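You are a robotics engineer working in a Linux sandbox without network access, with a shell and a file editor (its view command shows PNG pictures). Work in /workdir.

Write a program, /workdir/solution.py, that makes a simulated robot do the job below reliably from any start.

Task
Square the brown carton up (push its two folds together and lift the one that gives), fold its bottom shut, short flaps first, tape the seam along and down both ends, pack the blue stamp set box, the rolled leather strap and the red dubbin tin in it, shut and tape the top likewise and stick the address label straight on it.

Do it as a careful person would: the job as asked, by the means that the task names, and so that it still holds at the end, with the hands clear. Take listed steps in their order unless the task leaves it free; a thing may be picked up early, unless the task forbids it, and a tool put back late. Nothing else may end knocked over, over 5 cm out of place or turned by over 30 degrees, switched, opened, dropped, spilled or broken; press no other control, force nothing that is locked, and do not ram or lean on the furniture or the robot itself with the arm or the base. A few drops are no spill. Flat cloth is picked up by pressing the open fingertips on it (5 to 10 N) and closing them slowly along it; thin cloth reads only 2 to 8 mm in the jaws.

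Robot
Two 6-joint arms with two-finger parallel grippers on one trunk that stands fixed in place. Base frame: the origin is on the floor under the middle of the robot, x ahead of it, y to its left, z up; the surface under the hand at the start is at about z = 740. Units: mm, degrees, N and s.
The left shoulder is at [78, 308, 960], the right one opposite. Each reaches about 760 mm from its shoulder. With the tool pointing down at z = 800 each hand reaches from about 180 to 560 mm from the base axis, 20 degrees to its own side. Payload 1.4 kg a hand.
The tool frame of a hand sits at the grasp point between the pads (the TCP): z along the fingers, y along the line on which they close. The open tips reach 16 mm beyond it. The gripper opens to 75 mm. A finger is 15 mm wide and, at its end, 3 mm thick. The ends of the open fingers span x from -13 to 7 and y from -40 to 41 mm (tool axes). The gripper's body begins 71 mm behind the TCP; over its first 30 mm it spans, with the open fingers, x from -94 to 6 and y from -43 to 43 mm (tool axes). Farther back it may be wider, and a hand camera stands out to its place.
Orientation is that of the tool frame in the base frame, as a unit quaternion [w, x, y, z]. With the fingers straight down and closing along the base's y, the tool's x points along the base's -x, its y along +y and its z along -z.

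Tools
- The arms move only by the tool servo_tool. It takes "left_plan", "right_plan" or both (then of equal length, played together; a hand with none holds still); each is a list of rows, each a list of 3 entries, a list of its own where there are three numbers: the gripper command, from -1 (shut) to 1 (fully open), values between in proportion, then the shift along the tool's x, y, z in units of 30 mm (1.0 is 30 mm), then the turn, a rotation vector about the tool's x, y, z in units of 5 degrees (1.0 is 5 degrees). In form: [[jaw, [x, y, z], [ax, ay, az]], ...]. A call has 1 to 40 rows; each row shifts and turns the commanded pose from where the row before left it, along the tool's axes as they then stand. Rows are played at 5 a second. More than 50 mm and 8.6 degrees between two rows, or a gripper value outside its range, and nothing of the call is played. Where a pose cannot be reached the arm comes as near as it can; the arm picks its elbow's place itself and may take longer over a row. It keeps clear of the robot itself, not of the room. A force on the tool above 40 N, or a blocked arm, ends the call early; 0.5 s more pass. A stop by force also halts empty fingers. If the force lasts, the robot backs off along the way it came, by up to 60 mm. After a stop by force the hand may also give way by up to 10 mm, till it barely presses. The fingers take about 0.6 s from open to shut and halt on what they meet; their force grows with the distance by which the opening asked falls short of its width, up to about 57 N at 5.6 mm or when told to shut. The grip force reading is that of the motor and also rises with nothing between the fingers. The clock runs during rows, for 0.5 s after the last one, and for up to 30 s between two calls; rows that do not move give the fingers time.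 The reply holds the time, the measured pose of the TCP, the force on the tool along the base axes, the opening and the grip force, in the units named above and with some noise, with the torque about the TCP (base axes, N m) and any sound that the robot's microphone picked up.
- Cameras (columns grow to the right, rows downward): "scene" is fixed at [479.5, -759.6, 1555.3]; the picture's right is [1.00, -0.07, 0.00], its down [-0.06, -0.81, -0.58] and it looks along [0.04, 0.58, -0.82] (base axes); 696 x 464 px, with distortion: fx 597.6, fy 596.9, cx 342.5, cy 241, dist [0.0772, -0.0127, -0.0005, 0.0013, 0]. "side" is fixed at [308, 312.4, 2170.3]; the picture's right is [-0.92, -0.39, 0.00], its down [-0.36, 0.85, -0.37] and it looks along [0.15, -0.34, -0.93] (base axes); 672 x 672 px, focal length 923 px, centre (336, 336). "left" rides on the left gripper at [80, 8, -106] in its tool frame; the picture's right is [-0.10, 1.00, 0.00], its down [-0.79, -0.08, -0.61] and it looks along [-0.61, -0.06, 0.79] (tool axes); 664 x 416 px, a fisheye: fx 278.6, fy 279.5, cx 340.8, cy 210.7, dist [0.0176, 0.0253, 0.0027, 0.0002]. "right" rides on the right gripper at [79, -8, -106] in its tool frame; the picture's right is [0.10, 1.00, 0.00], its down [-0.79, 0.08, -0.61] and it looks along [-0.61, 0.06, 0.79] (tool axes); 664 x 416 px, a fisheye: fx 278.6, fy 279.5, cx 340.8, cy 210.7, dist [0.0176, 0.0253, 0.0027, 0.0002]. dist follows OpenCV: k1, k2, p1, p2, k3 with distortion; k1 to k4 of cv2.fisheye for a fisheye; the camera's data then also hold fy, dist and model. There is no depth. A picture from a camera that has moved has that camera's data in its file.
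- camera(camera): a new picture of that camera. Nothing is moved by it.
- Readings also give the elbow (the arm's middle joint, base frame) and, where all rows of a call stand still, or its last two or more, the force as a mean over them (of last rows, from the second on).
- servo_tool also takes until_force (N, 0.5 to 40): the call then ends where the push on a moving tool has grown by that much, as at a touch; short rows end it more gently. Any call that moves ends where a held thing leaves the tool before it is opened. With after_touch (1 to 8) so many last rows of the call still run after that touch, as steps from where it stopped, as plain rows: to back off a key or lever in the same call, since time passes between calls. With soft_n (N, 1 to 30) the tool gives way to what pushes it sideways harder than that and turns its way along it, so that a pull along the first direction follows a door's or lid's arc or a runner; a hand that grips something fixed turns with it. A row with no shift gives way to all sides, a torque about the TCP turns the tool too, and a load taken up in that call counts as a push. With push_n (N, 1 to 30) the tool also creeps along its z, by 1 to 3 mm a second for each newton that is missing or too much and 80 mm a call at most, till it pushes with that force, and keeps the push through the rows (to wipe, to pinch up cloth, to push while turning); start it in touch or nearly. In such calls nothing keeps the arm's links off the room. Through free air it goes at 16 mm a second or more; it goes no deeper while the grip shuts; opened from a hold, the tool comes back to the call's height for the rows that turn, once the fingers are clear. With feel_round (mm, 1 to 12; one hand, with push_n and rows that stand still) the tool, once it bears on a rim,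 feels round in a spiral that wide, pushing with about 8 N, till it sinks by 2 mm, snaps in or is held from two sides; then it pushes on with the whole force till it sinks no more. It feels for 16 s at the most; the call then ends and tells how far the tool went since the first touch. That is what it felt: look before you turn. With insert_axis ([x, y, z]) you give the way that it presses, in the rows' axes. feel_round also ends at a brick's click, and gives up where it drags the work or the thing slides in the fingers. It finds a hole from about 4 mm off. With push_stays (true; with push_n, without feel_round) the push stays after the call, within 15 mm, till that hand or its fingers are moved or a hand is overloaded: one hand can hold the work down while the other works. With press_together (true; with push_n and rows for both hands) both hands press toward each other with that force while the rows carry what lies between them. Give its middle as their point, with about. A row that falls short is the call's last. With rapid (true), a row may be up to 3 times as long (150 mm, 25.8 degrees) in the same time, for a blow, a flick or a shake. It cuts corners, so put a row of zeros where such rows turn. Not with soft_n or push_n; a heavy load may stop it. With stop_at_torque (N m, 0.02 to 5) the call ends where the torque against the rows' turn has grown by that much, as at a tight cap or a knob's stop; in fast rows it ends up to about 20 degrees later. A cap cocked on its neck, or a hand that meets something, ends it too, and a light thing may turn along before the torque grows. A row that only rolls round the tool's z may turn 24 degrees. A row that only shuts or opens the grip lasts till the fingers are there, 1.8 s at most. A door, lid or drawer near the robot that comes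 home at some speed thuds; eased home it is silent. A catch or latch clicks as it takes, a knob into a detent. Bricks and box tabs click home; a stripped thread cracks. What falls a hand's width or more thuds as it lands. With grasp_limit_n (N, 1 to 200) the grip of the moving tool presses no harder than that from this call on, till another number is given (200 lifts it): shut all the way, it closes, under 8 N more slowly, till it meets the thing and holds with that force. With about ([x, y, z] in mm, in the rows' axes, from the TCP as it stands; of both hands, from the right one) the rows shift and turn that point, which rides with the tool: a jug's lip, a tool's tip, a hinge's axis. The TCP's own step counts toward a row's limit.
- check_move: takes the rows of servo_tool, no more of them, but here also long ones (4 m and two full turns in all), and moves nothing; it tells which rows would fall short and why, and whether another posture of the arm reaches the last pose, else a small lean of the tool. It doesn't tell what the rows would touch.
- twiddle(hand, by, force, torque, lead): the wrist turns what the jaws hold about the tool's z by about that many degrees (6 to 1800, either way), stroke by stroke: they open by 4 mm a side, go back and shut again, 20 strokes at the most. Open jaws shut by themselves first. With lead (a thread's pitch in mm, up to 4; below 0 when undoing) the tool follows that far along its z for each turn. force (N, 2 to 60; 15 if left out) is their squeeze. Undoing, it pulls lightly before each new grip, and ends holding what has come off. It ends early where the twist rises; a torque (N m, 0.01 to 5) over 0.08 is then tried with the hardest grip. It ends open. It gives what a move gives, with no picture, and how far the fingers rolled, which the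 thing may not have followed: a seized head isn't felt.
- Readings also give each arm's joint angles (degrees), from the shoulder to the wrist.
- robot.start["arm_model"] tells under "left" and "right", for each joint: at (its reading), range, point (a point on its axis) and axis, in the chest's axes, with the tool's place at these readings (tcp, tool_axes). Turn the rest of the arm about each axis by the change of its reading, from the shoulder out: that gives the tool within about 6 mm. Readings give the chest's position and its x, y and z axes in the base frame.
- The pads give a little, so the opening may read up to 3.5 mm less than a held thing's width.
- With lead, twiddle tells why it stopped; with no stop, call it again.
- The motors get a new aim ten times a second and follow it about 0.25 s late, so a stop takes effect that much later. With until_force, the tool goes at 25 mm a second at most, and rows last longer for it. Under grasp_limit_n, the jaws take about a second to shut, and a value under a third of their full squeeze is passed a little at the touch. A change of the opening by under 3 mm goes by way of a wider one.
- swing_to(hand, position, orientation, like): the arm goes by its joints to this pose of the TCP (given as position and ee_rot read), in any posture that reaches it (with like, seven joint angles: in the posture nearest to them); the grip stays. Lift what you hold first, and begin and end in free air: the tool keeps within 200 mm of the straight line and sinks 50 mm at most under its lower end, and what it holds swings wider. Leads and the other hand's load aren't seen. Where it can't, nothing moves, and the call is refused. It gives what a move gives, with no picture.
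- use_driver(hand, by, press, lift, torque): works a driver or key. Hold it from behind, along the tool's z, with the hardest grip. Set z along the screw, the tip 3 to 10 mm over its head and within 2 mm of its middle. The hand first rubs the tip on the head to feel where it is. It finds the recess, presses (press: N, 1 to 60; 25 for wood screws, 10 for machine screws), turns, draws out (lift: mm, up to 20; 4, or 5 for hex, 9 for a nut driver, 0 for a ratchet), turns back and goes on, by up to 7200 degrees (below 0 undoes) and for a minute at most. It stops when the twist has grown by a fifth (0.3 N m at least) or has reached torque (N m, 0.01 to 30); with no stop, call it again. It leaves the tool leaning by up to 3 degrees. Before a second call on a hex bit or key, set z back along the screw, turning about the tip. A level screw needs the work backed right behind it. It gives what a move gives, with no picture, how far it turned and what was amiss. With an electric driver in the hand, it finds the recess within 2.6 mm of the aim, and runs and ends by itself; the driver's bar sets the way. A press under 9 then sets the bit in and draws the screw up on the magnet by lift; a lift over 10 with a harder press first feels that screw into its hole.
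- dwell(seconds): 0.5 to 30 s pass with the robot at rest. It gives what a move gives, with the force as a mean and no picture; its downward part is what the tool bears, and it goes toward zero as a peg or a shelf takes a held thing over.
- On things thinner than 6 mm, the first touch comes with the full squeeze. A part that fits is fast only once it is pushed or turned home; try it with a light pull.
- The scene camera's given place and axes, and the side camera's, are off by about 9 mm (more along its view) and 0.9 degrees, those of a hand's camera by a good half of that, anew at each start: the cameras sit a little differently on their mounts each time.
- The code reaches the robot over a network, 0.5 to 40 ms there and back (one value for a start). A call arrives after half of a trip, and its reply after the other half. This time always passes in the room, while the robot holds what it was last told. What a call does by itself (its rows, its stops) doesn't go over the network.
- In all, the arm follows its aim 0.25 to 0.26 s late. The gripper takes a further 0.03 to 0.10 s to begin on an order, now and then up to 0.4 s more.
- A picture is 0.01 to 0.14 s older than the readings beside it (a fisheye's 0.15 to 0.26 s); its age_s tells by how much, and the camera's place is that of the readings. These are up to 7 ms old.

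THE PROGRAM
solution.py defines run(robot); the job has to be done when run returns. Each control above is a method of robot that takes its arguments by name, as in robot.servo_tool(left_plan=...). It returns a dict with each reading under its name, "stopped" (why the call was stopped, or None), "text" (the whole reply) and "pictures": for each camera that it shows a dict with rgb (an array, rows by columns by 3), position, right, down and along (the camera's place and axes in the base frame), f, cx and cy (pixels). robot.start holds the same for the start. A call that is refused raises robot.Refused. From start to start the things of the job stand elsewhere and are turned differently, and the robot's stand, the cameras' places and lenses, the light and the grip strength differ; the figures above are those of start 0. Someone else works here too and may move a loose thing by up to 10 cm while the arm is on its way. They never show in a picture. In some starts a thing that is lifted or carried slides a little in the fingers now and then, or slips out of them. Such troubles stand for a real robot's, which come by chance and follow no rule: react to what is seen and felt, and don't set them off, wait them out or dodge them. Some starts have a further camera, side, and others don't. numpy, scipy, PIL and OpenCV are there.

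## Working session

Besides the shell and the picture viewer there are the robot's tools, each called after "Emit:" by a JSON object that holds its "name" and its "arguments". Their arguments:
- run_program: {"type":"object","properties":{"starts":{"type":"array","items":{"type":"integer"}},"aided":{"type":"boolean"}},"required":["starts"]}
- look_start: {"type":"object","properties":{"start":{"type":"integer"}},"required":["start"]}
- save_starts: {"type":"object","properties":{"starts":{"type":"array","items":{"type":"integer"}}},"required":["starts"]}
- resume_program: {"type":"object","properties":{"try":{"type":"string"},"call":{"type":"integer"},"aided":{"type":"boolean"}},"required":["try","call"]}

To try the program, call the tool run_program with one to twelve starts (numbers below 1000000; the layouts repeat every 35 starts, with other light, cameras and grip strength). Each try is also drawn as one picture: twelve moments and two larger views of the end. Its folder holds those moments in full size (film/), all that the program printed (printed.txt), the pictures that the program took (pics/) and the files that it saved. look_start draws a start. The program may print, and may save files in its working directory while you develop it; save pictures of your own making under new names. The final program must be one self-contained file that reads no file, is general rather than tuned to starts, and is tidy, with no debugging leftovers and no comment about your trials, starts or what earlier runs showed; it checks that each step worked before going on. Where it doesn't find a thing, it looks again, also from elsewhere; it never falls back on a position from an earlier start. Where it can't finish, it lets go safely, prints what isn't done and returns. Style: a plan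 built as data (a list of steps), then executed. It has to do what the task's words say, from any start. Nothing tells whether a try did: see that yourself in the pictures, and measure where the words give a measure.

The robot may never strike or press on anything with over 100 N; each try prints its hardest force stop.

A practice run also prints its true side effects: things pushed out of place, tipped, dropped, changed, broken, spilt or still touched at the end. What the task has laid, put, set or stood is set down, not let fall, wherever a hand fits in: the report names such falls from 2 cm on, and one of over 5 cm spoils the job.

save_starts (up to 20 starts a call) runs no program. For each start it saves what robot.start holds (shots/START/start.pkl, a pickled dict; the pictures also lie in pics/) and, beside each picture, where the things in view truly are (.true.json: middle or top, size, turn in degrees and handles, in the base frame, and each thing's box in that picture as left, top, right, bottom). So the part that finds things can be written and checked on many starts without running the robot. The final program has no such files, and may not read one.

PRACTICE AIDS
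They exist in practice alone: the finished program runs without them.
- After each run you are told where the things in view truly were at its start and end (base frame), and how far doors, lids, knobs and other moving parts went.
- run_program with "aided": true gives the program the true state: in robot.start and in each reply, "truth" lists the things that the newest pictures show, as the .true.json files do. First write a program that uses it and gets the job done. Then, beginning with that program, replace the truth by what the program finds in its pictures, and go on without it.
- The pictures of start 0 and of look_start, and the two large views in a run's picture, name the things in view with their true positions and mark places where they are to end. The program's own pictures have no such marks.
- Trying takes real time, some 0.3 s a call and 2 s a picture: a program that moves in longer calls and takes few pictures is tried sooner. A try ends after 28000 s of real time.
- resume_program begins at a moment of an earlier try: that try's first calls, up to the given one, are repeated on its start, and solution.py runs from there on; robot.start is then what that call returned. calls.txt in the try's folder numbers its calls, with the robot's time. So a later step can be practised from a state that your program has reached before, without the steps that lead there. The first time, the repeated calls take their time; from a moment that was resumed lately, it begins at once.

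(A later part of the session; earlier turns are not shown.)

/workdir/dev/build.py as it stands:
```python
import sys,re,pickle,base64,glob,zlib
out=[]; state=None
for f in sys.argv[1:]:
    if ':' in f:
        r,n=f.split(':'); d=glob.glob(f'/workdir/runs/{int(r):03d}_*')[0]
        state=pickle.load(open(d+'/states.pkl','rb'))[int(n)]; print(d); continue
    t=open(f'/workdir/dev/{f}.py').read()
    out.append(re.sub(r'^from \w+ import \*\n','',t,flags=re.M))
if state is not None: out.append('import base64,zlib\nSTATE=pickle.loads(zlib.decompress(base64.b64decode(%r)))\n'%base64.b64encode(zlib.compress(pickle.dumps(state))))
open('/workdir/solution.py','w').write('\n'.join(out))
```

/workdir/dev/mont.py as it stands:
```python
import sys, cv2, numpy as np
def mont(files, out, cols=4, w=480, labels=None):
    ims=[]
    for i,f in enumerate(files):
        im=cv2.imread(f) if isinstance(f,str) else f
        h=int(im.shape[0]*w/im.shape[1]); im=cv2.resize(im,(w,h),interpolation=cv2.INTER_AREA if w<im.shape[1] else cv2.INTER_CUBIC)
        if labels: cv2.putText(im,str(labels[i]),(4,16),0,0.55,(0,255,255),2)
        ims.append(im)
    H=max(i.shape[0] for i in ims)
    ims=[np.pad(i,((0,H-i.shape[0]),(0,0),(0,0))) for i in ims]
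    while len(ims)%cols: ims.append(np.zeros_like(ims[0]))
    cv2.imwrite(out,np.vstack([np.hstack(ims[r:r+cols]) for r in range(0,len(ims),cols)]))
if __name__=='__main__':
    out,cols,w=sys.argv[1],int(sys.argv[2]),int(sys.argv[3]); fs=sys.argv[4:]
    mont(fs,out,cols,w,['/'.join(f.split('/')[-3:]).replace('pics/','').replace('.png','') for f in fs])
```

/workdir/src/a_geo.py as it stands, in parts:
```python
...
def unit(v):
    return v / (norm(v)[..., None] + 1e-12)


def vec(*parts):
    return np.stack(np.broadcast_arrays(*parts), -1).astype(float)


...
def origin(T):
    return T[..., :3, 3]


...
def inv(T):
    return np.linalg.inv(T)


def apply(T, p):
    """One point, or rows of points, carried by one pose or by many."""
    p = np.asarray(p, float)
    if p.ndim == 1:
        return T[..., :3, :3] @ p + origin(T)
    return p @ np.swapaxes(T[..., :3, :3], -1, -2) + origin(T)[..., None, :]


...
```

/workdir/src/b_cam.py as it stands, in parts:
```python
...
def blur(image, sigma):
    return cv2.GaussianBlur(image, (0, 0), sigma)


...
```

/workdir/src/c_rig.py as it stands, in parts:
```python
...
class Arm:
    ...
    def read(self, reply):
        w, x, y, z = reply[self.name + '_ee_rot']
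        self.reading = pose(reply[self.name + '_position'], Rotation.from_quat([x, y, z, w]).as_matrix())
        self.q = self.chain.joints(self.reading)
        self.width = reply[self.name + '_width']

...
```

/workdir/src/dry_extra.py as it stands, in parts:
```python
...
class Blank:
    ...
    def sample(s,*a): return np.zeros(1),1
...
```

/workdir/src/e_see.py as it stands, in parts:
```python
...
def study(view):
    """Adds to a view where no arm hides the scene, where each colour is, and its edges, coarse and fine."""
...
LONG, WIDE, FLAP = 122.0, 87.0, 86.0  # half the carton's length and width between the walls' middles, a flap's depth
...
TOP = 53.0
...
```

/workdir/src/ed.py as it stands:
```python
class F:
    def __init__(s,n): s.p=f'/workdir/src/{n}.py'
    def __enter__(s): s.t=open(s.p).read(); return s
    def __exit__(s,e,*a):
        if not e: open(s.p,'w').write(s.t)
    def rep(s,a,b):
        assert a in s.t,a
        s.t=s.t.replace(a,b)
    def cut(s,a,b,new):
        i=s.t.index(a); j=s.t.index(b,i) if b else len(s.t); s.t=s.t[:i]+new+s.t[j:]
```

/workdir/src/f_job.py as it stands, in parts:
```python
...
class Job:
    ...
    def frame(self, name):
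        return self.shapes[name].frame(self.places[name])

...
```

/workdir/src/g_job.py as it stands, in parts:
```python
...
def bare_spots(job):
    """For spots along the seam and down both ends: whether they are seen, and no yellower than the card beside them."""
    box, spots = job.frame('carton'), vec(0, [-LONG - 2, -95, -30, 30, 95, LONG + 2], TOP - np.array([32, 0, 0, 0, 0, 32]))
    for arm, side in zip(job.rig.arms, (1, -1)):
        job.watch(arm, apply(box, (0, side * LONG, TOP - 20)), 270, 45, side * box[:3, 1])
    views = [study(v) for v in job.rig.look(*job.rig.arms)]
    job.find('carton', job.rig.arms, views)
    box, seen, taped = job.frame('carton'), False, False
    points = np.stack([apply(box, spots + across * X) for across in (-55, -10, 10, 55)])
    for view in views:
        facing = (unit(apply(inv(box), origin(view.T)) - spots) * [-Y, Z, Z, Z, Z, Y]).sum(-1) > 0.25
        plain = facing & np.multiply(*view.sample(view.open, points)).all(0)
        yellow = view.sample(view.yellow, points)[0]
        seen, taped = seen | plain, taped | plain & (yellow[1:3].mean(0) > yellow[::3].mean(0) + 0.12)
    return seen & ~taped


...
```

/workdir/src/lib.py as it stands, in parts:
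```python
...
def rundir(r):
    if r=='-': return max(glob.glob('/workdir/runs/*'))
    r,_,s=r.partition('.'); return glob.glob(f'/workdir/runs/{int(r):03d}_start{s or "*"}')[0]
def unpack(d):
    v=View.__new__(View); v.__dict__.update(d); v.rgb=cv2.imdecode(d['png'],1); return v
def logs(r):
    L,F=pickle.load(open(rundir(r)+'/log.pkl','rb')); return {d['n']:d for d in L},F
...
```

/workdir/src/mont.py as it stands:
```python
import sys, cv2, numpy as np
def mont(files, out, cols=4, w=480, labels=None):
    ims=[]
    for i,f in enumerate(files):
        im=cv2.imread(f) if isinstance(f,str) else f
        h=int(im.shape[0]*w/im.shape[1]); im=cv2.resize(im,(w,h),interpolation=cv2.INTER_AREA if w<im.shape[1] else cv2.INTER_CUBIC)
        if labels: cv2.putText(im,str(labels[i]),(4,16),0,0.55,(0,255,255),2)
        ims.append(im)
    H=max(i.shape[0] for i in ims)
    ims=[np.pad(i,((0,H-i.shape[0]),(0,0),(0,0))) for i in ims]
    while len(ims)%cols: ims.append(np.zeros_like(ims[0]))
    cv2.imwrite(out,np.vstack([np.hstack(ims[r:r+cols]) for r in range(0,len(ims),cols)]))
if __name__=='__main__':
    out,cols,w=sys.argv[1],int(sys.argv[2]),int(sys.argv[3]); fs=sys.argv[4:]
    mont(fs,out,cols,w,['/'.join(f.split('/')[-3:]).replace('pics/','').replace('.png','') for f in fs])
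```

```bash
cd /workdir && cat src/e_see.py src/b_cam.py src/lib.py src/sum.sh src/build.py
```

```text
from d_cal import *
# ------------------------------------------------------------------------------------------------- perception
# A thing is found by moving its model until its edges lie on edges, and its marks on their colours, in all views.

ALONG = np.linspace(0.08, 0.92, 6)[:, None]


def study(view):
    """Adds to a view where no arm hides the scene, where each colour is, and its edges, coarse and fine."""
    logs = np.log(blur(view.rgb.astype(np.float32), 0.7) + 6)
    warm, yellow = blur(logs[..., 0] - logs[..., 1], 0.8), blur(logs[..., 1] - logs[..., 2], 0.8)
    light = logs[..., 1] - np.percentile(logs[..., 1], 85)
    grey = np.abs(warm) + np.abs(yellow) < 0.22
    near = np.zeros(warm.shape, np.uint8)
    for ball in view.arms:
        way = ball[:3] - origin(view.T)
        if norm(way) > ball[3] + 35 and unit(way) @ view.T[:3, 2] > 0.3:
            radius = np.arcsin((ball[3] + 14) / norm(way)) * view.focal[0] * 1.1
            cv2.circle(near, [int(u) for u in view.project(ball[:3])[0]], int(radius), 1, -1)
    hidden = (near > 0) & ((np.abs(yellow) < 0.2) & (np.abs(warm) < 0.35) | (light < -1.7)) | (view.rgb.max(-1) < 14)
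    view.open = 1 - cv2.dilate(hidden.astype(np.float32), np.ones((5, 5)))
    colours = {'red': (warm > 0.4) & (warm - 2.2 * yellow > 0.2), 'blue': warm + yellow < -0.45,
               'leather': (warm > 0.42) & (warm - yellow > 0.12) & (warm - 2.2 * yellow < 0.05),
               'white': grey & (light > -0.15), 'dark': grey & (light < -0.35),
               'tan': (warm > 0.05) & (yellow > 0.2) & (warm - yellow < 0.12)}
    texture = blur(np.abs(blur(warm + yellow, 1.5) - blur(warm + yellow, 4)), 4)
    colours['card'] = colours['tan'] & (texture < 0.0085)
    view.colours = {name: (where.astype(np.float32) - 0.4) * view.open for name, where in colours.items()}
    view.yellow, view.edges = yellow, []
    for sigma in (3.0, 0.9):
        smooth = blur(logs * view.open[..., None], sigma) / (blur(view.open, sigma)[..., None] + 1e-4)
        slope = np.stack(np.gradient(smooth, axis=(1, 0)), -1) * view.open[..., None, None]
        usual = np.moveaxis(slope[view.colours['tan'] > 0][::5], -1, 1).reshape(-1, 3)
        whiten = np.eye(3)
        for _ in range(4 if len(usual) > 100 else 0):
            size = norm(usual @ whiten.T)
            whiten = np.linalg.inv(np.linalg.cholesky(np.cov(usual[size <= np.percentile(size, 85)].T) + 1e-9 * np.eye(3)))
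        slope = (whiten.astype(np.float32) @ slope).reshape(warm.shape + (6,))
        slope /= (blur(norm(slope), 3 * sigma) + 3)[..., None]
        view.edges.append([np.ascontiguousarray(slope[..., k::2]) for k in (0, 1)])
    return view


def strokes(*corners, length=45):
    """A line through the corners, cut into strokes of a few points each."""
    found = []
    for a, b in zip(np.array(corners[:-1], float), np.array(corners[1:], float)):
        stops = np.linspace(a, b, max(round(norm(b - a) / length), 1) + 1)
        found += [p + ALONG * (q - p) for p, q in zip(stops, stops[1:])]
    return np.array(found)


def rim(half_x, half_y, z, x=0, y=0):
    return strokes(*vec(x + half_x * np.array([1, 1, -1, -1, 1]), y + half_y * np.array([1, -1, -1, 1, 1]), z))


def circle(radius, z, x=0, y=0, count=8):
    angles = np.arange(count) * 360 / count
    return vec(x + radius * cos(angles), y + radius * sin(angles), z)


def ring(*where):
    return circle(*where, count=48).reshape(8, 6, 3)


def patch(xs, ys, z):
    return vec(*every(xs, ys), z)


class Shape:
    """A rigid thing, placed by (x, y, yaw).

    Marks are (colour, weight, points), bounds are pairs of corners, and it can be grasped every so many degrees of turn.
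    """

    def __init__(self, edges, marks, *bounds, level=0, turns=180):
        self.edges, self.marks, self.bounds, self.level, self.turns = np.concatenate(edges), marks, bounds, level, turns
        self.owners = np.zeros(len(self.edges), int)

    def frame(self, x):
        return spot(x[..., 0], x[..., 1], self.level, x[..., 2])

    def parts(self, x):
        return self.frame(x)[..., None, :, :]

    def blocks(self, x):
        return [block(self.frame(x), *corners) for corners in zip(self.bounds[::2], self.bounds[1::2])]

    def showing(self, x, view):
        return np.ones(self.edges.shape[:2])

    def outline(self, x):
        T = self.parts(x)[..., self.owners, :, :]
        return self.edges @ np.swapaxes(T[..., :3, :3], -1, -2) + origin(T)[..., None, :]

    def edge_fit(self, outline, view, scale, showing):
        """How strong an edge the view shows along each stroke."""
        uv, seen = view.project(outline)
        way = unit(uv[..., -1, :] - uv[..., 0, :])
        pixels = uv.astype(np.float32).reshape(len(uv), -1, 2)
        gx, gy = (np.einsum('nes,nesc->nec', seen * showing, cv2.remap(g, pixels, None, cv2.INTER_LINEAR).reshape(seen.shape + (3,)))
                  for g in view.edges[scale])
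        return (norm(gx * way[..., 1:] - gy * way[..., :1]) / len(ALONG)) ** 1.5

    def colour_fit(self, x, view):
        T = self.frame(x)
        return sum(weight * np.multiply(*view.sample(view.colours[colour], apply(T, points))).mean(-1)
                   for colour, weight, points in self.marks)

    def fit(self, views, guess, reach, tries=400):
        """The best place within reach of the guess, found by breeding the best of many random ones."""
        random, guess, reach = np.random.default_rng(1), np.array(guess, float), np.array(reach, float)
        pool = np.r_[[guess], guess + random.uniform(-1, 1, (tries, len(guess))) * reach]
        for scale, keep, widest, rounds in ((0, 30, 1.0, 4), (0, 10, 0.5, 3), (1, 8, 0.3, 4), (1, 4, 0.1, 4)):
            showing = [self.showing(pool[0], view) for view in views]

            def score(x):
                outline = self.outline(x)
                edges = sum(self.edge_fit(outline[:, s.any(1)], v, scale, s[s.any(1)]).sum(-1) for v, s in zip(views, showing))
                colour = sum(self.colour_fit(x, v) for v in views) if self.marks or tries > 400 else 0
                return edges + colour - (((x - guess) / (reach + 1e-9)) ** 2).sum(-1)
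            scores = score(pool)
            for _ in range(rounds):
                best = np.argsort(-scores)[:keep]
                size = widest * 0.04 ** random.random((120, 1)) * (random.random((120, len(guess))) < 0.5)
                young = pool[random.choice(best, 120)] + random.normal(size=size.shape) * size * reach
                young = np.clip(young, guess - reach, guess + reach)
                pool, scores = np.r_[pool[best], young], np.r_[scores[best], score(young)]
            pool = pool[np.argsort(-scores)[:40]]
        return pool[0]

    def evidence(self, x, views):
        """The share of the visible strokes that lie on edges, and how much of the colours' full score is reached."""
        hits = count = colour = full = 1e-6
        outline = self.outline(x[None])
        for view in views:
            showing = self.showing(x, view)
            plain = (np.multiply(*view.sample(view.open, outline[0])) * showing).mean(-1) > 0.8
            hits += (self.edge_fit(outline, view, 1, showing)[0] > 0.6)[plain].sum()
            count += plain.sum()
            colour += np.sum(self.colour_fit(x[None], view))
            for _, weight, points in self.marks:
                full += max(0.6 * weight, -0.4 * weight) * np.multiply(*view.sample(view.open, apply(self.frame(x[None]), points))).mean()
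        return hits / (count + 1), colour / (full + 2)


def brick(colour, half_width, height, level):
    marks = [(colour, 40, patch(np.array([-1, 1]) * (half_width - 6), (-49, -35, 35, 49), height))]
    return Shape([rim(half_width, 55, height)], marks, (-half_width, -55, 0), (half_width, 55, height), level=level)


def drum(colour, radius, height, level):
    marks = [(colour, 30, circle(radius - 8, height)), (colour, -30, circle(radius + 11, height))]
    return Shape([ring(radius, height)], marks, (-radius, -radius, 0), (radius, radius, height), level=level, turns=15)


def wheel(colour, radius, height, level):
    rims = [ring(radius, side * height / 2, radius)[..., ::-1] for side in (1, -1)]
    marks = [(colour, 30, circle(radius - 8, 0, radius)[:, ::-1]), (colour, -30, circle(radius + 22, radius))]
    return Shape(rims, marks, (-height / 2, -radius, 0), (height / 2, radius, 2 * radius), level=level)


TRAY = TABLE + 4
SHAPES = {
    'flat carton': Shape([rim(137, 206, 751, 0, -84)] + [strokes((52 * k, y, 753), (137 * k, y, 753)) for k in (1, -1) for y in (-44, -50)],
                         [('card', 60, patch((-110, -20, 20, 110), np.linspace(-265, 95, 6), 751))], (-137, -290, TABLE), (137, 122, 754)),
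    'tape gun': Shape([ring(37.5, 23.5, 37, 11), ring(54, 24, 37, 11), rim(65, 10.5, 14, -88, -16.5)],
                      [('red', 30, circle(27, 26, 37, 11)), ('red', 40, patch(np.linspace(-140, -35, 6), (-22, -11), 10)),
                       ('red', -20, circle(46, 26, 37, 11))], (-154, -28, -29), (-20, -5, 18), (-10, -38, -29), (85, 60, 29),
                      (85, -62, -29), (154, 0, 29), level=769),
    'stamp set box': brick('blue', 25, 36, TRAY),
    'dubbin tin': drum('red', 25, 40, TRAY),
    'leather strap': drum('leather', 25.5, 32, TRAY),
    'tray': Shape([rim(89, 84, 753)], [('tan', -40, patch((-75, 0, 75), (-70, 0, 70), 748)), ('dark', 20, rim(80, 75, 748)[:, 2])],
                  (-90, -85, TABLE), (90, 85, 753)),
    'label': Shape([rim(57, 38, 815)], [('white', 40, patch((-20, 15, 50), (-30, 0, 30), 815)),
                                        ('dark', 40, np.r_[patch((-15, 20, 50), (-48, 48), 815), patch(68, (-25, 25), 815)])],
                   (-36, -60, TABLE), (86, 60, 815), (-57, -38, 811), (-36, 38, 815)),
}
STUCK_LABEL = Shape([rim(57, 38, 0)], [('white', 40, patch((-50, -15, 15, 50), (-33, 33), 0))], level=TABLE + 107)
# Other ways in which a thing may come to lie.
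GUISES = {'stamp set box': [brick('blue', 25, 36, TABLE), brick('blue', 18, 50, TABLE + 1)],
          'dubbin tin': [drum('red', 25, 40, TABLE), wheel('red', 25, 40, TABLE + 1)],
          'leather strap': [drum('leather', 25.5, 32, TABLE), wheel('leather', 25.5, 32, TABLE + 1)]}


LONG, WIDE, FLAP = 122.0, 87.0, 86.0  # half the carton's length and width between the walls' middles, a flap's depth
FAR, LEFT, NEAR, RIGHT = range(4)
HINGES = np.array([51.0, 47, 51, 47])  # from the walls' middle to the far, left, near and right flaps' hinges
TOP = 53.0


class Carton(Shape):
    """The opened carton, placed by (x, y, yaw, shear, and how far its far, left, near and right upper flaps are folded).

    Its frame lies amid the walls with y along the seam. It stands with one end up, or lies with its axis along x.
    Its other end, the lower or farther one, has straight flaps or is shut.
    """

    def __init__(self, lying, shut):
        self.lying, self.shut, self.marks = lying, shut, ()
        self.level = TABLE + (WIDE + 2 if lying else 53 if shut else 137)
        self.halves = np.r_[vec(2, [LONG, WIDE] * 2, HINGES), vec(2, [LONG - 1, WIDE - 3] * 4, FLAP / 2)]
        rims = [rim(half[1] + 1, half[2], 2)[..., [2, 0, 1]] for half in self.halves]
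        self.edges = np.concatenate(rims)
        self.owners = np.repeat(np.arange(12), [len(r) for r in rims])

    def parts(self, x):
        shear = x[..., 3:4]
        across = vec(cos(shear), -sin(shear), 0)
        middles = (WIDE - 2) * across * [[1], [0], [-1], [0]] + (LONG - 2) * Y * [[0], [1], [0], [-1]]
        frame = self.frame(x)[..., None, :, :]
        if self.lying:
            frame = frame @ shift(z=(WIDE - 2) * (cos(shear) - 1)) @ turn(Y, -90)
        walls = frame @ pose(middles) @ turn(Z, np.array([0, 90, 180, 270]) + heading(across) * [0, 1, 0, 1]) @ shift(2)
        upper = walls @ shift(z=HINGES) @ turn(Y, -x[..., 4:]) @ shift(z=FLAP / 2)
        lower = walls @ turn(X, 180) @ shift(z=HINGES) @ turn(Y, -90 * self.shut) @ shift(z=FLAP / 2)
        return np.concatenate([walls, upper, lower], -3)

    def blocks(self, x):
        return list(zip(self.parts(x), self.halves))

    def colour_fit(self, x, view):
        """How well the panels cover plain card. Shadows mislead it, so it only guides a wide search."""
        T = self.parts(x)
        points = vec(0, *every((-0.7, 0, 0.7), (-0.45, 0.45))) * self.halves[:, None] @ np.swapaxes(T[..., :3, :3], -1, -2)
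        return 80 * np.multiply(*view.sample(view.colours['card'], (points + origin(T)[..., None, :]).reshape(len(x), -1, 3))).mean(-1)

    def showing(self, x, view):
        """Which points no other panel hides. Straight creases and the edges within a shut end hardly show."""
        points, frames = self.outline(x).reshape(-1, 3), inv(self.parts(x))
        local, eye = apply(frames, points), apply(frames, origin(view.T))[:, None]
        t = local[..., :1] / (local[..., :1] - eye[..., :1] + 1e-9)
        through = (np.abs(local + t * (eye - local))[..., 1:] < self.halves[:, None, 1:] + 2).all(-1)
        behind = through & (t[..., 0] > 0) & (t[..., 0] < 1) & (np.abs(local[..., 0]) > 3)
        level = np.abs(np.diff(self.edges[:, :2, 2]))[:, 0] < 1e-6
        is_wall, outward = self.owners < 4, self.edges[:, 0, 2] > 0
        upper = np.where(is_wall, outward, self.owners < 8)
        fold = np.where(upper, x[4 + self.owners % 4], 90 * self.shut)
        crease = level & (is_wall & (fold < 25) | ~is_wall & ~outward)
        within = np.where(upper, min(x[4::2]) > 75, self.shut) & ~is_wall & ((self.owners % 2 == 1) | level & outward)
        return ~behind.any(0).reshape(self.edges.shape[:2]) * ~(crease | within)[:, None] * 1.0


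OPENED, BOTTOM_UP, ON_ITS_SIDE, UPRIGHT = Carton(True, False), Carton(False, False), Carton(True, True), Carton(False, True)
from a_geo import *
# ---------------------------------------------------------------------------------------------------- cameras


def blur(image, sigma):
    return cv2.GaussianBlur(image, (0, 0), sigma)


class View:
    """One picture with its lens, its place as given and its place T as calibrated."""

    def __init__(self, name, data):
        self.name = name
        self.rgb = np.ascontiguousarray(data['rgb'])
        u, _, vt = np.linalg.svd(np.column_stack([data['right'], data['down'], data['along']]))
        self.given = self.T = pose(data['position'], u @ vt)
        self.focal = vec(data['f'], data.get('fy', data['f']))
        self.centre = vec(data['cx'], data['cy'])
        self.fisheye = data.get('model') == 'fisheye'
        self.dist = np.array(data.get('dist', np.zeros(5)), float)
        self.posture = None
        self.arms = np.zeros((0, 4))

    def project(self, points):
        """The pixels of points, and whether they are in the picture."""
        p = (np.asarray(points, float) - origin(self.T)) @ self.T[:3, :3]
        if self.fisheye:
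            angle = np.arctan2(norm(p[..., :2]), p[..., 2])
            xy = unit(p[..., :2]) * (angle * np.polyval(np.r_[self.dist[3::-1], 1], angle ** 2))[..., None]
            seen = angle < 1.1
        else:
            x, y = np.moveaxis(p[..., :2] / np.maximum(p[..., 2:], 1), -1, 0)
            rr, (k1, k2, p1, p2, k3) = x * x + y * y, self.dist
            s = 1 + rr * (k1 + rr * (k2 + rr * k3)) + 2 * (p1 * y + p2 * x)
            xy, seen = vec(x * s + p2 * rr, y * s + p1 * rr), rr < 1
        uv = xy * self.focal + self.centre
        return uv, seen & ((uv > 1) & (uv < np.array(self.rgb.shape[1::-1]) - 2)).all(-1)

    def rays(self, uv):
        K = np.r_[np.c_[np.diag(self.focal), self.centre], [Z]]
        undistort = cv2.fisheye.undistortPoints if self.fisheye else cv2.undistortPoints
        xy = undistort(np.array(uv, float).reshape(-1, 1, 2), K, self.dist)[:, 0]
        return unit(vec(*xy.T, 1)) @ self.T[:3, :3].T

    def sample(self, image, points):
        uv, seen = self.project(points)
        return cv2.remap(image, uv.astype(np.float32), None, cv2.INTER_LINEAR), seen
import sys,glob,pickle,os
sys.path.insert(0,'/workdir')
import solution as S
from solution import *
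from mont import mont
S.register()
def rundir(r):
    if r=='-': return max(glob.glob('/workdir/runs/*'))
    r,_,s=r.partition('.'); return glob.glob(f'/workdir/runs/{int(r):03d}_start{s or "*"}')[0]
def unpack(d):
    v=View.__new__(View); v.__dict__.update(d); v.rgb=cv2.imdecode(d['png'],1); return v
def logs(r):
    L,F=pickle.load(open(rundir(r)+'/log.pkl','rb')); return {d['n']:d for d in L},F
def state(r,k): return pickle.loads(pickle.load(open(rundir(r)+'/states.pkl','rb'))[k][1])[2]
def draw(v,fits):
    im=v.rgb[...,::-1].copy()
    for s,x in fits:
        uv,ok=v.project(s.outline(x)); ok&=s.showing(x,v)>0
        for p in uv[ok][::2]: cv2.circle(im,tuple(int(a) for a in np.round(p*8)),7,(0,255,0),-1,cv2.LINE_AA,3)
    return im
# short summary of the latest run: troubles, spies, last step
cd /workdir; date +%T; n=$(ls runs | tail -1 | cut -c1-3); for d in runs/${R:-$n}_*; do echo "== $d pushes $(grep -c 'push_fold' $d/out.txt) | $(grep DONE $d/out.txt | tail -1) |" $(grep -E 'spy|held' $d/out.txt | sed 's/  spy//; s/packed [0-9]* [0-9]*/p/; s/held [0-9]*//' | tr -s ' ' | tr '\n' ';'); grep -nE "Could|FAIL| NO|hidden|heard (thud|cr|cl)| row " $d/out.txt | cut -c1-${W:-150} | head -${T:-8}; done
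# build.py [final] [from=RUN[.START]:STEP] [last=K] [trace=a-b] [film=scene,side] [retry=1]
import sys,re,pickle,base64,glob,zlib
A=dict(a.partition('=')[::2] for a in sys.argv[1:])
mods=['a_geo','b_cam','c_rig','d_cal','e_see','f_job','g_job','h_plan']+([] if 'final' in A else ['z_dev'])
t='\n\n'.join(re.sub(r'^from \w+ import \*\n','',open(f'/workdir/src/{m}.py').read(),flags=re.M) for m in mods)
if 'exp' in A: t+='\n'+open(f"/workdir/src/x_{A['exp']}.py").read()+f"\nPLAN[{A['from'].split(':')[1]}:]=[('exp',exp)];TIDYING.clear()\n"
if 'final' not in A:
    state=None
    for before,what in (("    return seen & ~taped","'tape',I(seen),I(taped)"),("    return (shows & ~job.behind","'packed',view.n,int(shows.sum()),int((shows & ~job.behind_carton(points, origin(view.T))).sum())"),
        ("    require(sureness > 0.42, 'the label is not","'label',round(float(sureness),2),I(change(np.eye(4),inv(field)@STUCK_LABEL.frame(place)))")):
        if before in t: t=t.replace(before,f"    print('  spy',{what})\n"+before)
        else: print('no spy',before)
    if 'from' in A:
        r,k=A['from'].split(':'); r,_,s=r.partition('.'); d=glob.glob(f'/workdir/runs/{int(r):03d}_start{s or "*"}')[0]
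        n,b=pickle.load(open(d+'/states.pkl','rb'))[int(k)]; state=base64.b64encode(zlib.compress(b)); print('resume',d.split('/')[-1],n)
    t+=f"\nSTATE={state!r}\nLAST={A.get('last',99)}\nTRACE={tuple(map(int,A.get('trace','-1--1'.replace('-1--1','99-99')).split('-')))}\nFILM={A.get('film','')!r}\nRETRY={A.get('retry',0)}\n"
open('/workdir/solution.py','w').write(t); compile(t,'solution.py','exec')
```

```bash
cd /workdir/src && cat > t6.py <<'E'
from lib import *
import re
np.set_printoptions(precision=2,suppress=True,linewidth=200)
for r in sys.argv[1:]:
    L,F=logs(r); lines=open(rundir(r)+'/out.txt').read().split('\n')
    k=0
    for i,l in enumerate(lines):
        if 'spy tape' in l:
            k+=1
            if k>2: break
            n=int(lines[i-1].split()[1]); f=[f for f in F if max(f[2])<=n and max(f[2])>n-4 and isinstance(f[0],Carton)][-1]
            print(r,n,l)
            box=f[0].frame(f[1]); spots=vec(0, [-LONG - 2, -95, -30, 30, 95, LONG + 2], TOP - np.array([32, 0, 0, 0, 0, 32]))
            points = np.stack([apply(box, spots + across * X) for across in (-55, -10, 10, 55)])
            for m in range(n-3,n+1):
                if m not in L: continue
                view=study(unpack(L[m]))
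                facing = (unit(apply(inv(box), origin(view.T)) - spots) * [-Y, Z, Z, Z, Z, Y]).sum(-1)
                plain = (facing>.25) & np.multiply(*view.sample(view.open, points)).all(0)
                lg=np.log(blur(view.rgb.astype(np.float32),1)+6); c=view.sample(lg,points)[0]
                d=c[1:3].mean(0)-c[::3].mean(0)
                print('  ',m,view.name,' '.join(f'{j}:{(d[j,0]-d[j,1])*100:.0f}/{(d[j,1]-d[j,2])*100:.0f}' for j in range(6) if plain[j]))
E
python3 t6.py 63 61 60.12 60.2
```

```text
63 536   spy tape 1,1,1,1,1,1 0,1,1,0,0,1
   533 left 5:20/51
   534 right 0:8/9 1:19/34
   535 scene 1:22/53 2:21/55
   536 side 1:13/18 2:6/-0 3:5/-2 4:10/8
63 595   spy tape 1,1,1,1,1,1 0,1,1,0,0,1
   592 left 5:20/50
   593 right 0:8/7 1:19/33
   594 scene 1:22/53 2:21/56
   595 side 1:14/18 2:7/0 3:6/-3 4:10/8
61 229   spy tape 0,1,1,1,1,1 0,1,1,1,1,1
   226 left 4:8/19 5:21/51
   227 right 1:19/49 2:15/30 3:13/23
   228 scene 1:20/55
   229 side 2:-3/-8 3:4/-1 4:9/13
61 527   spy tape 0,1,1,1,1,1 0,1,1,1,1,0
   524 left 1:17/37 2:18/42 3:17/47 4:19/48 5:-0/-0
   525 right 1:18/45 2:17/38 3:17/38 4:17/36
   526 scene 5:-0/-0
   527 side 2:3/-4 3:2/-5 4:10/7
```

```bash
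cd /workdir/src && python3 - <<'E'
t=open('t6.py').read()
t=t.replace("                print('  ',m","                ch=np.log(np.exp(2.2*c[...,0])-np.exp(2.2*c[...,2])+1); ch=ch[1:3].mean(0)-ch[::3].mean(0)\n                print('  ',m").replace("*100:.0f}' for","*100:.0f}/c{ch[j]*100:.0f}/g{d[j,1]*100:.0f}' for")
open('t6.py','w').write(t)
E
python3 t6.py 63 61 2>&1 | grep -v Warn
```

```text
63 536   spy tape 1,1,1,1,1,1 0,1,1,0,0,1
   533 left 5:20/51/c31/g-13
   534 right 0:8/9/c51/g12 1:19/34/c38/g-15
   535 scene 1:22/53/c33/g-19 2:21/55/c38/g-17
   536 side 1:13/18/c37/g-5 2:6/-0/c38/g8 3:5/-2/c36/g10 4:10/8/c38/g1
63 595   spy tape 1,1,1,1,1,1 0,1,1,0,0,1
   592 left 5:20/50/c32/g-13
   593 right 0:8/7/c44/g9 1:19/33/c40/g-14
   594 scene 1:22/53/c34/g-19 2:21/56/c39/g-17
   595 side 1:14/18/c37/g-6 2:7/0/c40/g9 3:6/-3/c37/g10 4:10/8/c41/g2
61 229   spy tape 0,1,1,1,1,1 0,1,1,1,1,1
   226 left 4:8/19/c21/g-8 5:21/51/c35/g-14
   227 right 1:19/49/c41/g-15 2:15/30/c37/g-10 3:13/23/c39/g-6
   228 scene 1:20/55/c37/g-17
   229 side 2:-3/-8/c14/g15 3:4/-1/c27/g7 4:9/13/c38/g1
61 527   spy tape 0,1,1,1,1,1 0,1,1,1,1,0
   524 left 1:17/37/c36/g-12 2:18/42/c36/g-14 3:17/47/c36/g-13 4:19/48/c38/g-14 5:-0/-0/c7/g4
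   525 right 1:18/45/c41/g-14 2:17/38/c41/g-12 3:17/38/c43/g-11 4:17/36/c42/g-11
   526 scene 5:-0/-0/c4/g2
   527 side 2:3/-4/c33/g12 3:2/-5/c36/g15 4:10/7/c41/g3
```

```bash
cd /workdir/src && python3 - <<'E'
from ed import *
with F('e_see') as f:
    f.rep("    view.yellow, view.edges = yellow, []","    view.tint, view.edges = np.exp(2.2 * logs[..., 0]) - np.exp(2.2 * logs[..., 2]), []  # gloss leaves this tint as it is")
with F('g_job') as f:
    f.rep("and no yellower than the card beside them","and no more orange than the card beside them")
    f.rep("        yellow = view.sample(view.yellow, points)[0]\n","        tint = view.sample(view.tint, points)[0]\n")
    f.rep("(yellow[1:3].mean(0) > yellow[::3].mean(0) + 0.12)","(tint[1:3].mean(0) > 1.18 * tint[::3].mean(0))")
E
cd .. && python3 src/build.py from=61:13 trace=13-17 retry=1
```

```text
resume 061_start12 590
```

Emit:
{"name": "resume_program", "arguments": {"try": "061_start12", "call": 590, "aided": true}}

```text
start 12: the program ran to its end; ended at 1111 s after 167 calls; force stops 0; side effects: red dubbin tin was let fall 3 cm into its place; picture: runs/064_start12/film.png
truly, at the start (base frame, mm): brown carton middle [434.0, -118.0, 742.0], turned -106.0 degrees; blue stamp set box middle [415.0, 169.0, 762.0], turned -93.0 degrees; brown carton inside top [391.0, -106.0, 828.0], turned -106.0 degrees; rolled leather strap middle [330.0, 217.0, 760.0], turned -93.0 degrees; red dubbin tin middle [325.0, 131.0, 764.0], turned -93.0 degrees; address label middle [559.0, 151.0, 815.0], turned -128.0 degrees; brown carton left bottom flap middle [357.0, -60.0, 749.0], turned to 0.0 degrees (shut 90.0, open 0.0); brown carton front bottom flap middle [344.0, -92.0, 742.0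], turned to 0.0 degrees (shut 90.0, open 0.0); brown carton back bottom flap middle [298.0, -256.0, 752.0], turned to 0.0 degrees (shut 90.0, open 0.0); brown carton left wall middle [444.0, -84.0, 749.0], turned to 2.0 degrees (shut 90.0, open 0.0); brown carton back wall middle [389.0, -281.0, 752.0], turned to 178.0 degrees (shut 90.0, open 0.0); brown carton left top flap middle [530.0, -108.0, 749.0], turned to 0.0 degrees (shut 90.0, open 0.0); brown carton front top flap middle [525.0, -143.0, 742.0], turned to 0.0 degrees (shut 90.0, open 0.0); prize tray middle [370.0, 172.0, 746.0], turned -93.0 degrees; brown carton back top flap middle [479.0, -306.0, 752.0], turned to 0.0 degrees (shut 90.0, open 0.0); label feeder middle [580.0, 135.0, 777.0], turned -128.0 degrees
truly, at the end (base frame, mm): brown carton middle [586.0, -239.0, 792.0], turned -57.0 degrees; address label middle [611.0, 113.0, 816.0], turned 110.0 degrees; brown carton back wall middle [441.0, -335.0, 792.0], turned to 90.6 degrees (shut 90.0, open 0.0); red tape gun middle [406.0, -564.0, 769.0], turned 42.0 degrees; brown carton back top flap middle [477.0, -312.0, 843.0], turned to 89.8 degrees (shut 90.0, open 0.0); brown carton right top flap middle [556.0, -353.0, 839.0], turned to 89.7 degrees (shut 90.0, open 0.0); brown carton left top flap middle [471.0, -221.0, 839.0], turned to 89.7 degrees (shut 90.0, open 0.0); brown carton back bottom flap middle [477.0, -312.0, 742.0], turned to 90.0 degrees (shut 90.0, open 0.0); prize tray middle [370.0, 172.0, 746.0], turned -93.0 degrees; brown carton front top flap middle [549.0, -263.0, 843.0], turned to 90.0 degrees (shut 90.0, open 0.0); brown carton right wall middle [579.0, -389.0, 792.0], turned to 89.4 degrees (shut 90.0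, open 0.0); brown carton left wall middle [447.0, -185.0, 792.0], turned to 89.4 degrees (shut 90.0, open 0.0)
truly, parts that move: brown carton left bottom flap turns from 90 (shut) to 0 (open) degrees: 0 at the start, 0 to 89.8 on the way, 89.7 at the end; brown carton front bottom flap turns from 90 (shut) to 0 (open) degrees: 0 at the start, 0 to 90 on the way, 90 at the end; brown carton back bottom flap turns from 90 (shut) to 0 (open) degrees: 0 at the start, 0 to 90 on the way, 90 at the end; brown carton left wall turns from 90 (shut) to 0 (open) degrees: 2 at the start, 2 to 89.4 on the way, 89.4 at the end; brown carton back wall turns from 90 (shut) to 0 (open) degrees: 178 at the start, 90.6 to 178 on the way, 90.6 at the end; brown carton left top flap turns from 90 (shut) to 0 (open) degrees: 0 at the start, 0 to 92.6 on the way, 89.7 at the end; brown carton front top flap turns from 90 (shut) to 0 (open) degrees: 0 at the start, -3.8 to 90.3 on the way, 90 at the end; brown carton back top flap turns from 90 (shut) to 0 (open) degrees: 0 at the start, 0 to 90.3 on the way, 89.8 at the end
```

```bash
cd /workdir && cut -c1-150 runs/064_start12/out.txt | head -70
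```

```text
    593 slide_car l e4,-3,3,-1,-1,0 F-1,0,16 w75/0
    594 slide_car l e-42,55,-55,15,11,0 F2,-3,-1 w75/0
    595 slide_car l e0,4,-6,1,1,0 F0,-1,-1 w75/0
DONE 13 draw the carton within easy reach call 596 t=905
  see 603 carton 500,-263,33,-9,87,93,85,87 ev 25 NO | 586,-239,792 y-57 t90
  see 603 carton 518,-290,32,-1,88,97,90,88 ev 60  | 586,-239,792 y-57 t90
  see 609 label 569,146,-39 ev 76,96 
    611 peel_labe l e0,2,1,0,0,0 F-2,0,2 w40/0
    613 peel_labe l e0,-1,-2,0,0,0 F-2,0,1 w40/0
    616 peel_labe l e0,-2,7,-1,-1,-1 F-1,1,3 w0/50
    617 peel_labe l e0,0,1,0,0,1 F0,-1,-2 w0/50
Could not stick the label on: the left hand has no room to work.
    621 withdraw r e3,-1,2,-1,0,1 F-2,1,-1 w75/0
    624 withdraw l e0,0,3,0,0,0 F0,0,-1 w0/50
  see 632 carton 518,-291,32,-1,89,96,89,88 ev 52  | 586,-239,792 y-57 t90
  see 638 label 567,162,-39 ev 11,26 NO
  see 638 label 582,137,-26 ev 13,27 NO
  see 638 label 576,136,-21 ev 6,27 NO
  see 643 label 565,155,-39 ev 7,29 NO
  see 643 label 565,157,-38 ev 7,29 NO
  see 643 label 565,155,-39 ev 7,29 NO
  see 648 label 563,153,-40 ev 7,22 NO
  see 648 label 563,153,-40 ev 7,22 NO
  see 648 label 563,153,-40 ev 7,22 NO
  see 653 label 558,147,-37 ev 0,25 NO
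  see 653 label 579,145,-35 ev 0,21 NO
  see 653 label 560,150,-38 ev 0,25 NO
Could not stick the label on: the label is nowhere to be seen.
    655 withdraw r e4,0,1,0,0,0 F-2,1,-2 w75/0
    658 withdraw l e0,1,2,0,-1,0 F-2,-2,-1 w75/0
  see 666 carton 518,-291,32,-1,89,96,89,87 ev 56  | 586,-239,792 y-57 t90
  see 672 label 560,150,-40 ev 12,20 NO
  see 672 label 567,156,-51 ev 6,27 NO
  see 672 label 567,98,51 ev 12,38 NO
  see 677 label 562,152,-37 ev 4,45 NO
  see 677 label 597,119,-73 ev 46,36 NO
  see 677 label 590,100,19 ev 36,55 
  see 682 label 586,95,20 ev 44,53 
    684 peel_labe l e0,1,-1,1,0,0 F-2,2,1 w40/0
    685 peel_labe l e-2,0,0,1,0,0 F-3,2,0 w40/0
    687 peel_labe l e2,-1,0,0,0,0 F-1,2,1 w0/39
    688 peel_labe l e1,1,-1,0,0,0 F0,0,-1 w0/39
Could not stick the label on: the label is still on the feeder.
    692 withdraw r e4,0,0,0,0,-1 F-2,1,-1 w75/0
    695 withdraw l e1,2,-2,0,0,0 F0,0,-2 w0/39
  see 703 carton 518,-290,32,-1,88,97,87,91 ev 57  | 586,-239,792 y-57 t90
  see 709 label 587,98,21 ev 42,49 
    711 peel_labe l e0,0,-1,1,0,0 F-1,1,1 w40/0
    712 peel_labe l e0,1,0,0,0,0 F-2,2,2 w40/0
    713 peel_labe l e1,-2,-1,0,0,-1 F-4,-1,2 w0/38
    714 peel_labe l e1,0,-1,0,0,0 F1,-1,-2 w0/38
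Could not stick the label on: the label is still on the feeder.
    718 withdraw r e4,-2,2,0,0,-1 F-2,1,-1 w75/0
    721 withdraw l e1,-1,-1,0,0,0 F-1,2,-1 w0/39
  see 729 carton 518,-291,32,-1,88,97,89,91 ev 57  | 586,-239,792 y-57 t90
  see 735 label 587,98,21 ev 39,47 
    737 peel_labe l e1,2,0,0,0,0 F-2,2,1 w39/0
    739 peel_labe l e0,-1,1,0,0,0 F-2,2,1 w39/0
    740 peel_labe l e1,-2,0,0,0,0 F0,-1,0 w0/39
    741 peel_labe l e-1,0,-2,1,0,0 F1,0,-2 w0/39
Could not stick the label on: the label is still on the feeder.
    745 withdraw r e4,-1,3,0,0,0 F-2,1,-2 w75/0
    748 withdraw l e2,1,-3,0,0,0 F1,0,-1 w0/38
    751 withdraw l e1,-2,1,0,0,1 F-2,0,-2 w0/38
FAIL 752 Failed('gave up') ['require:25']
```

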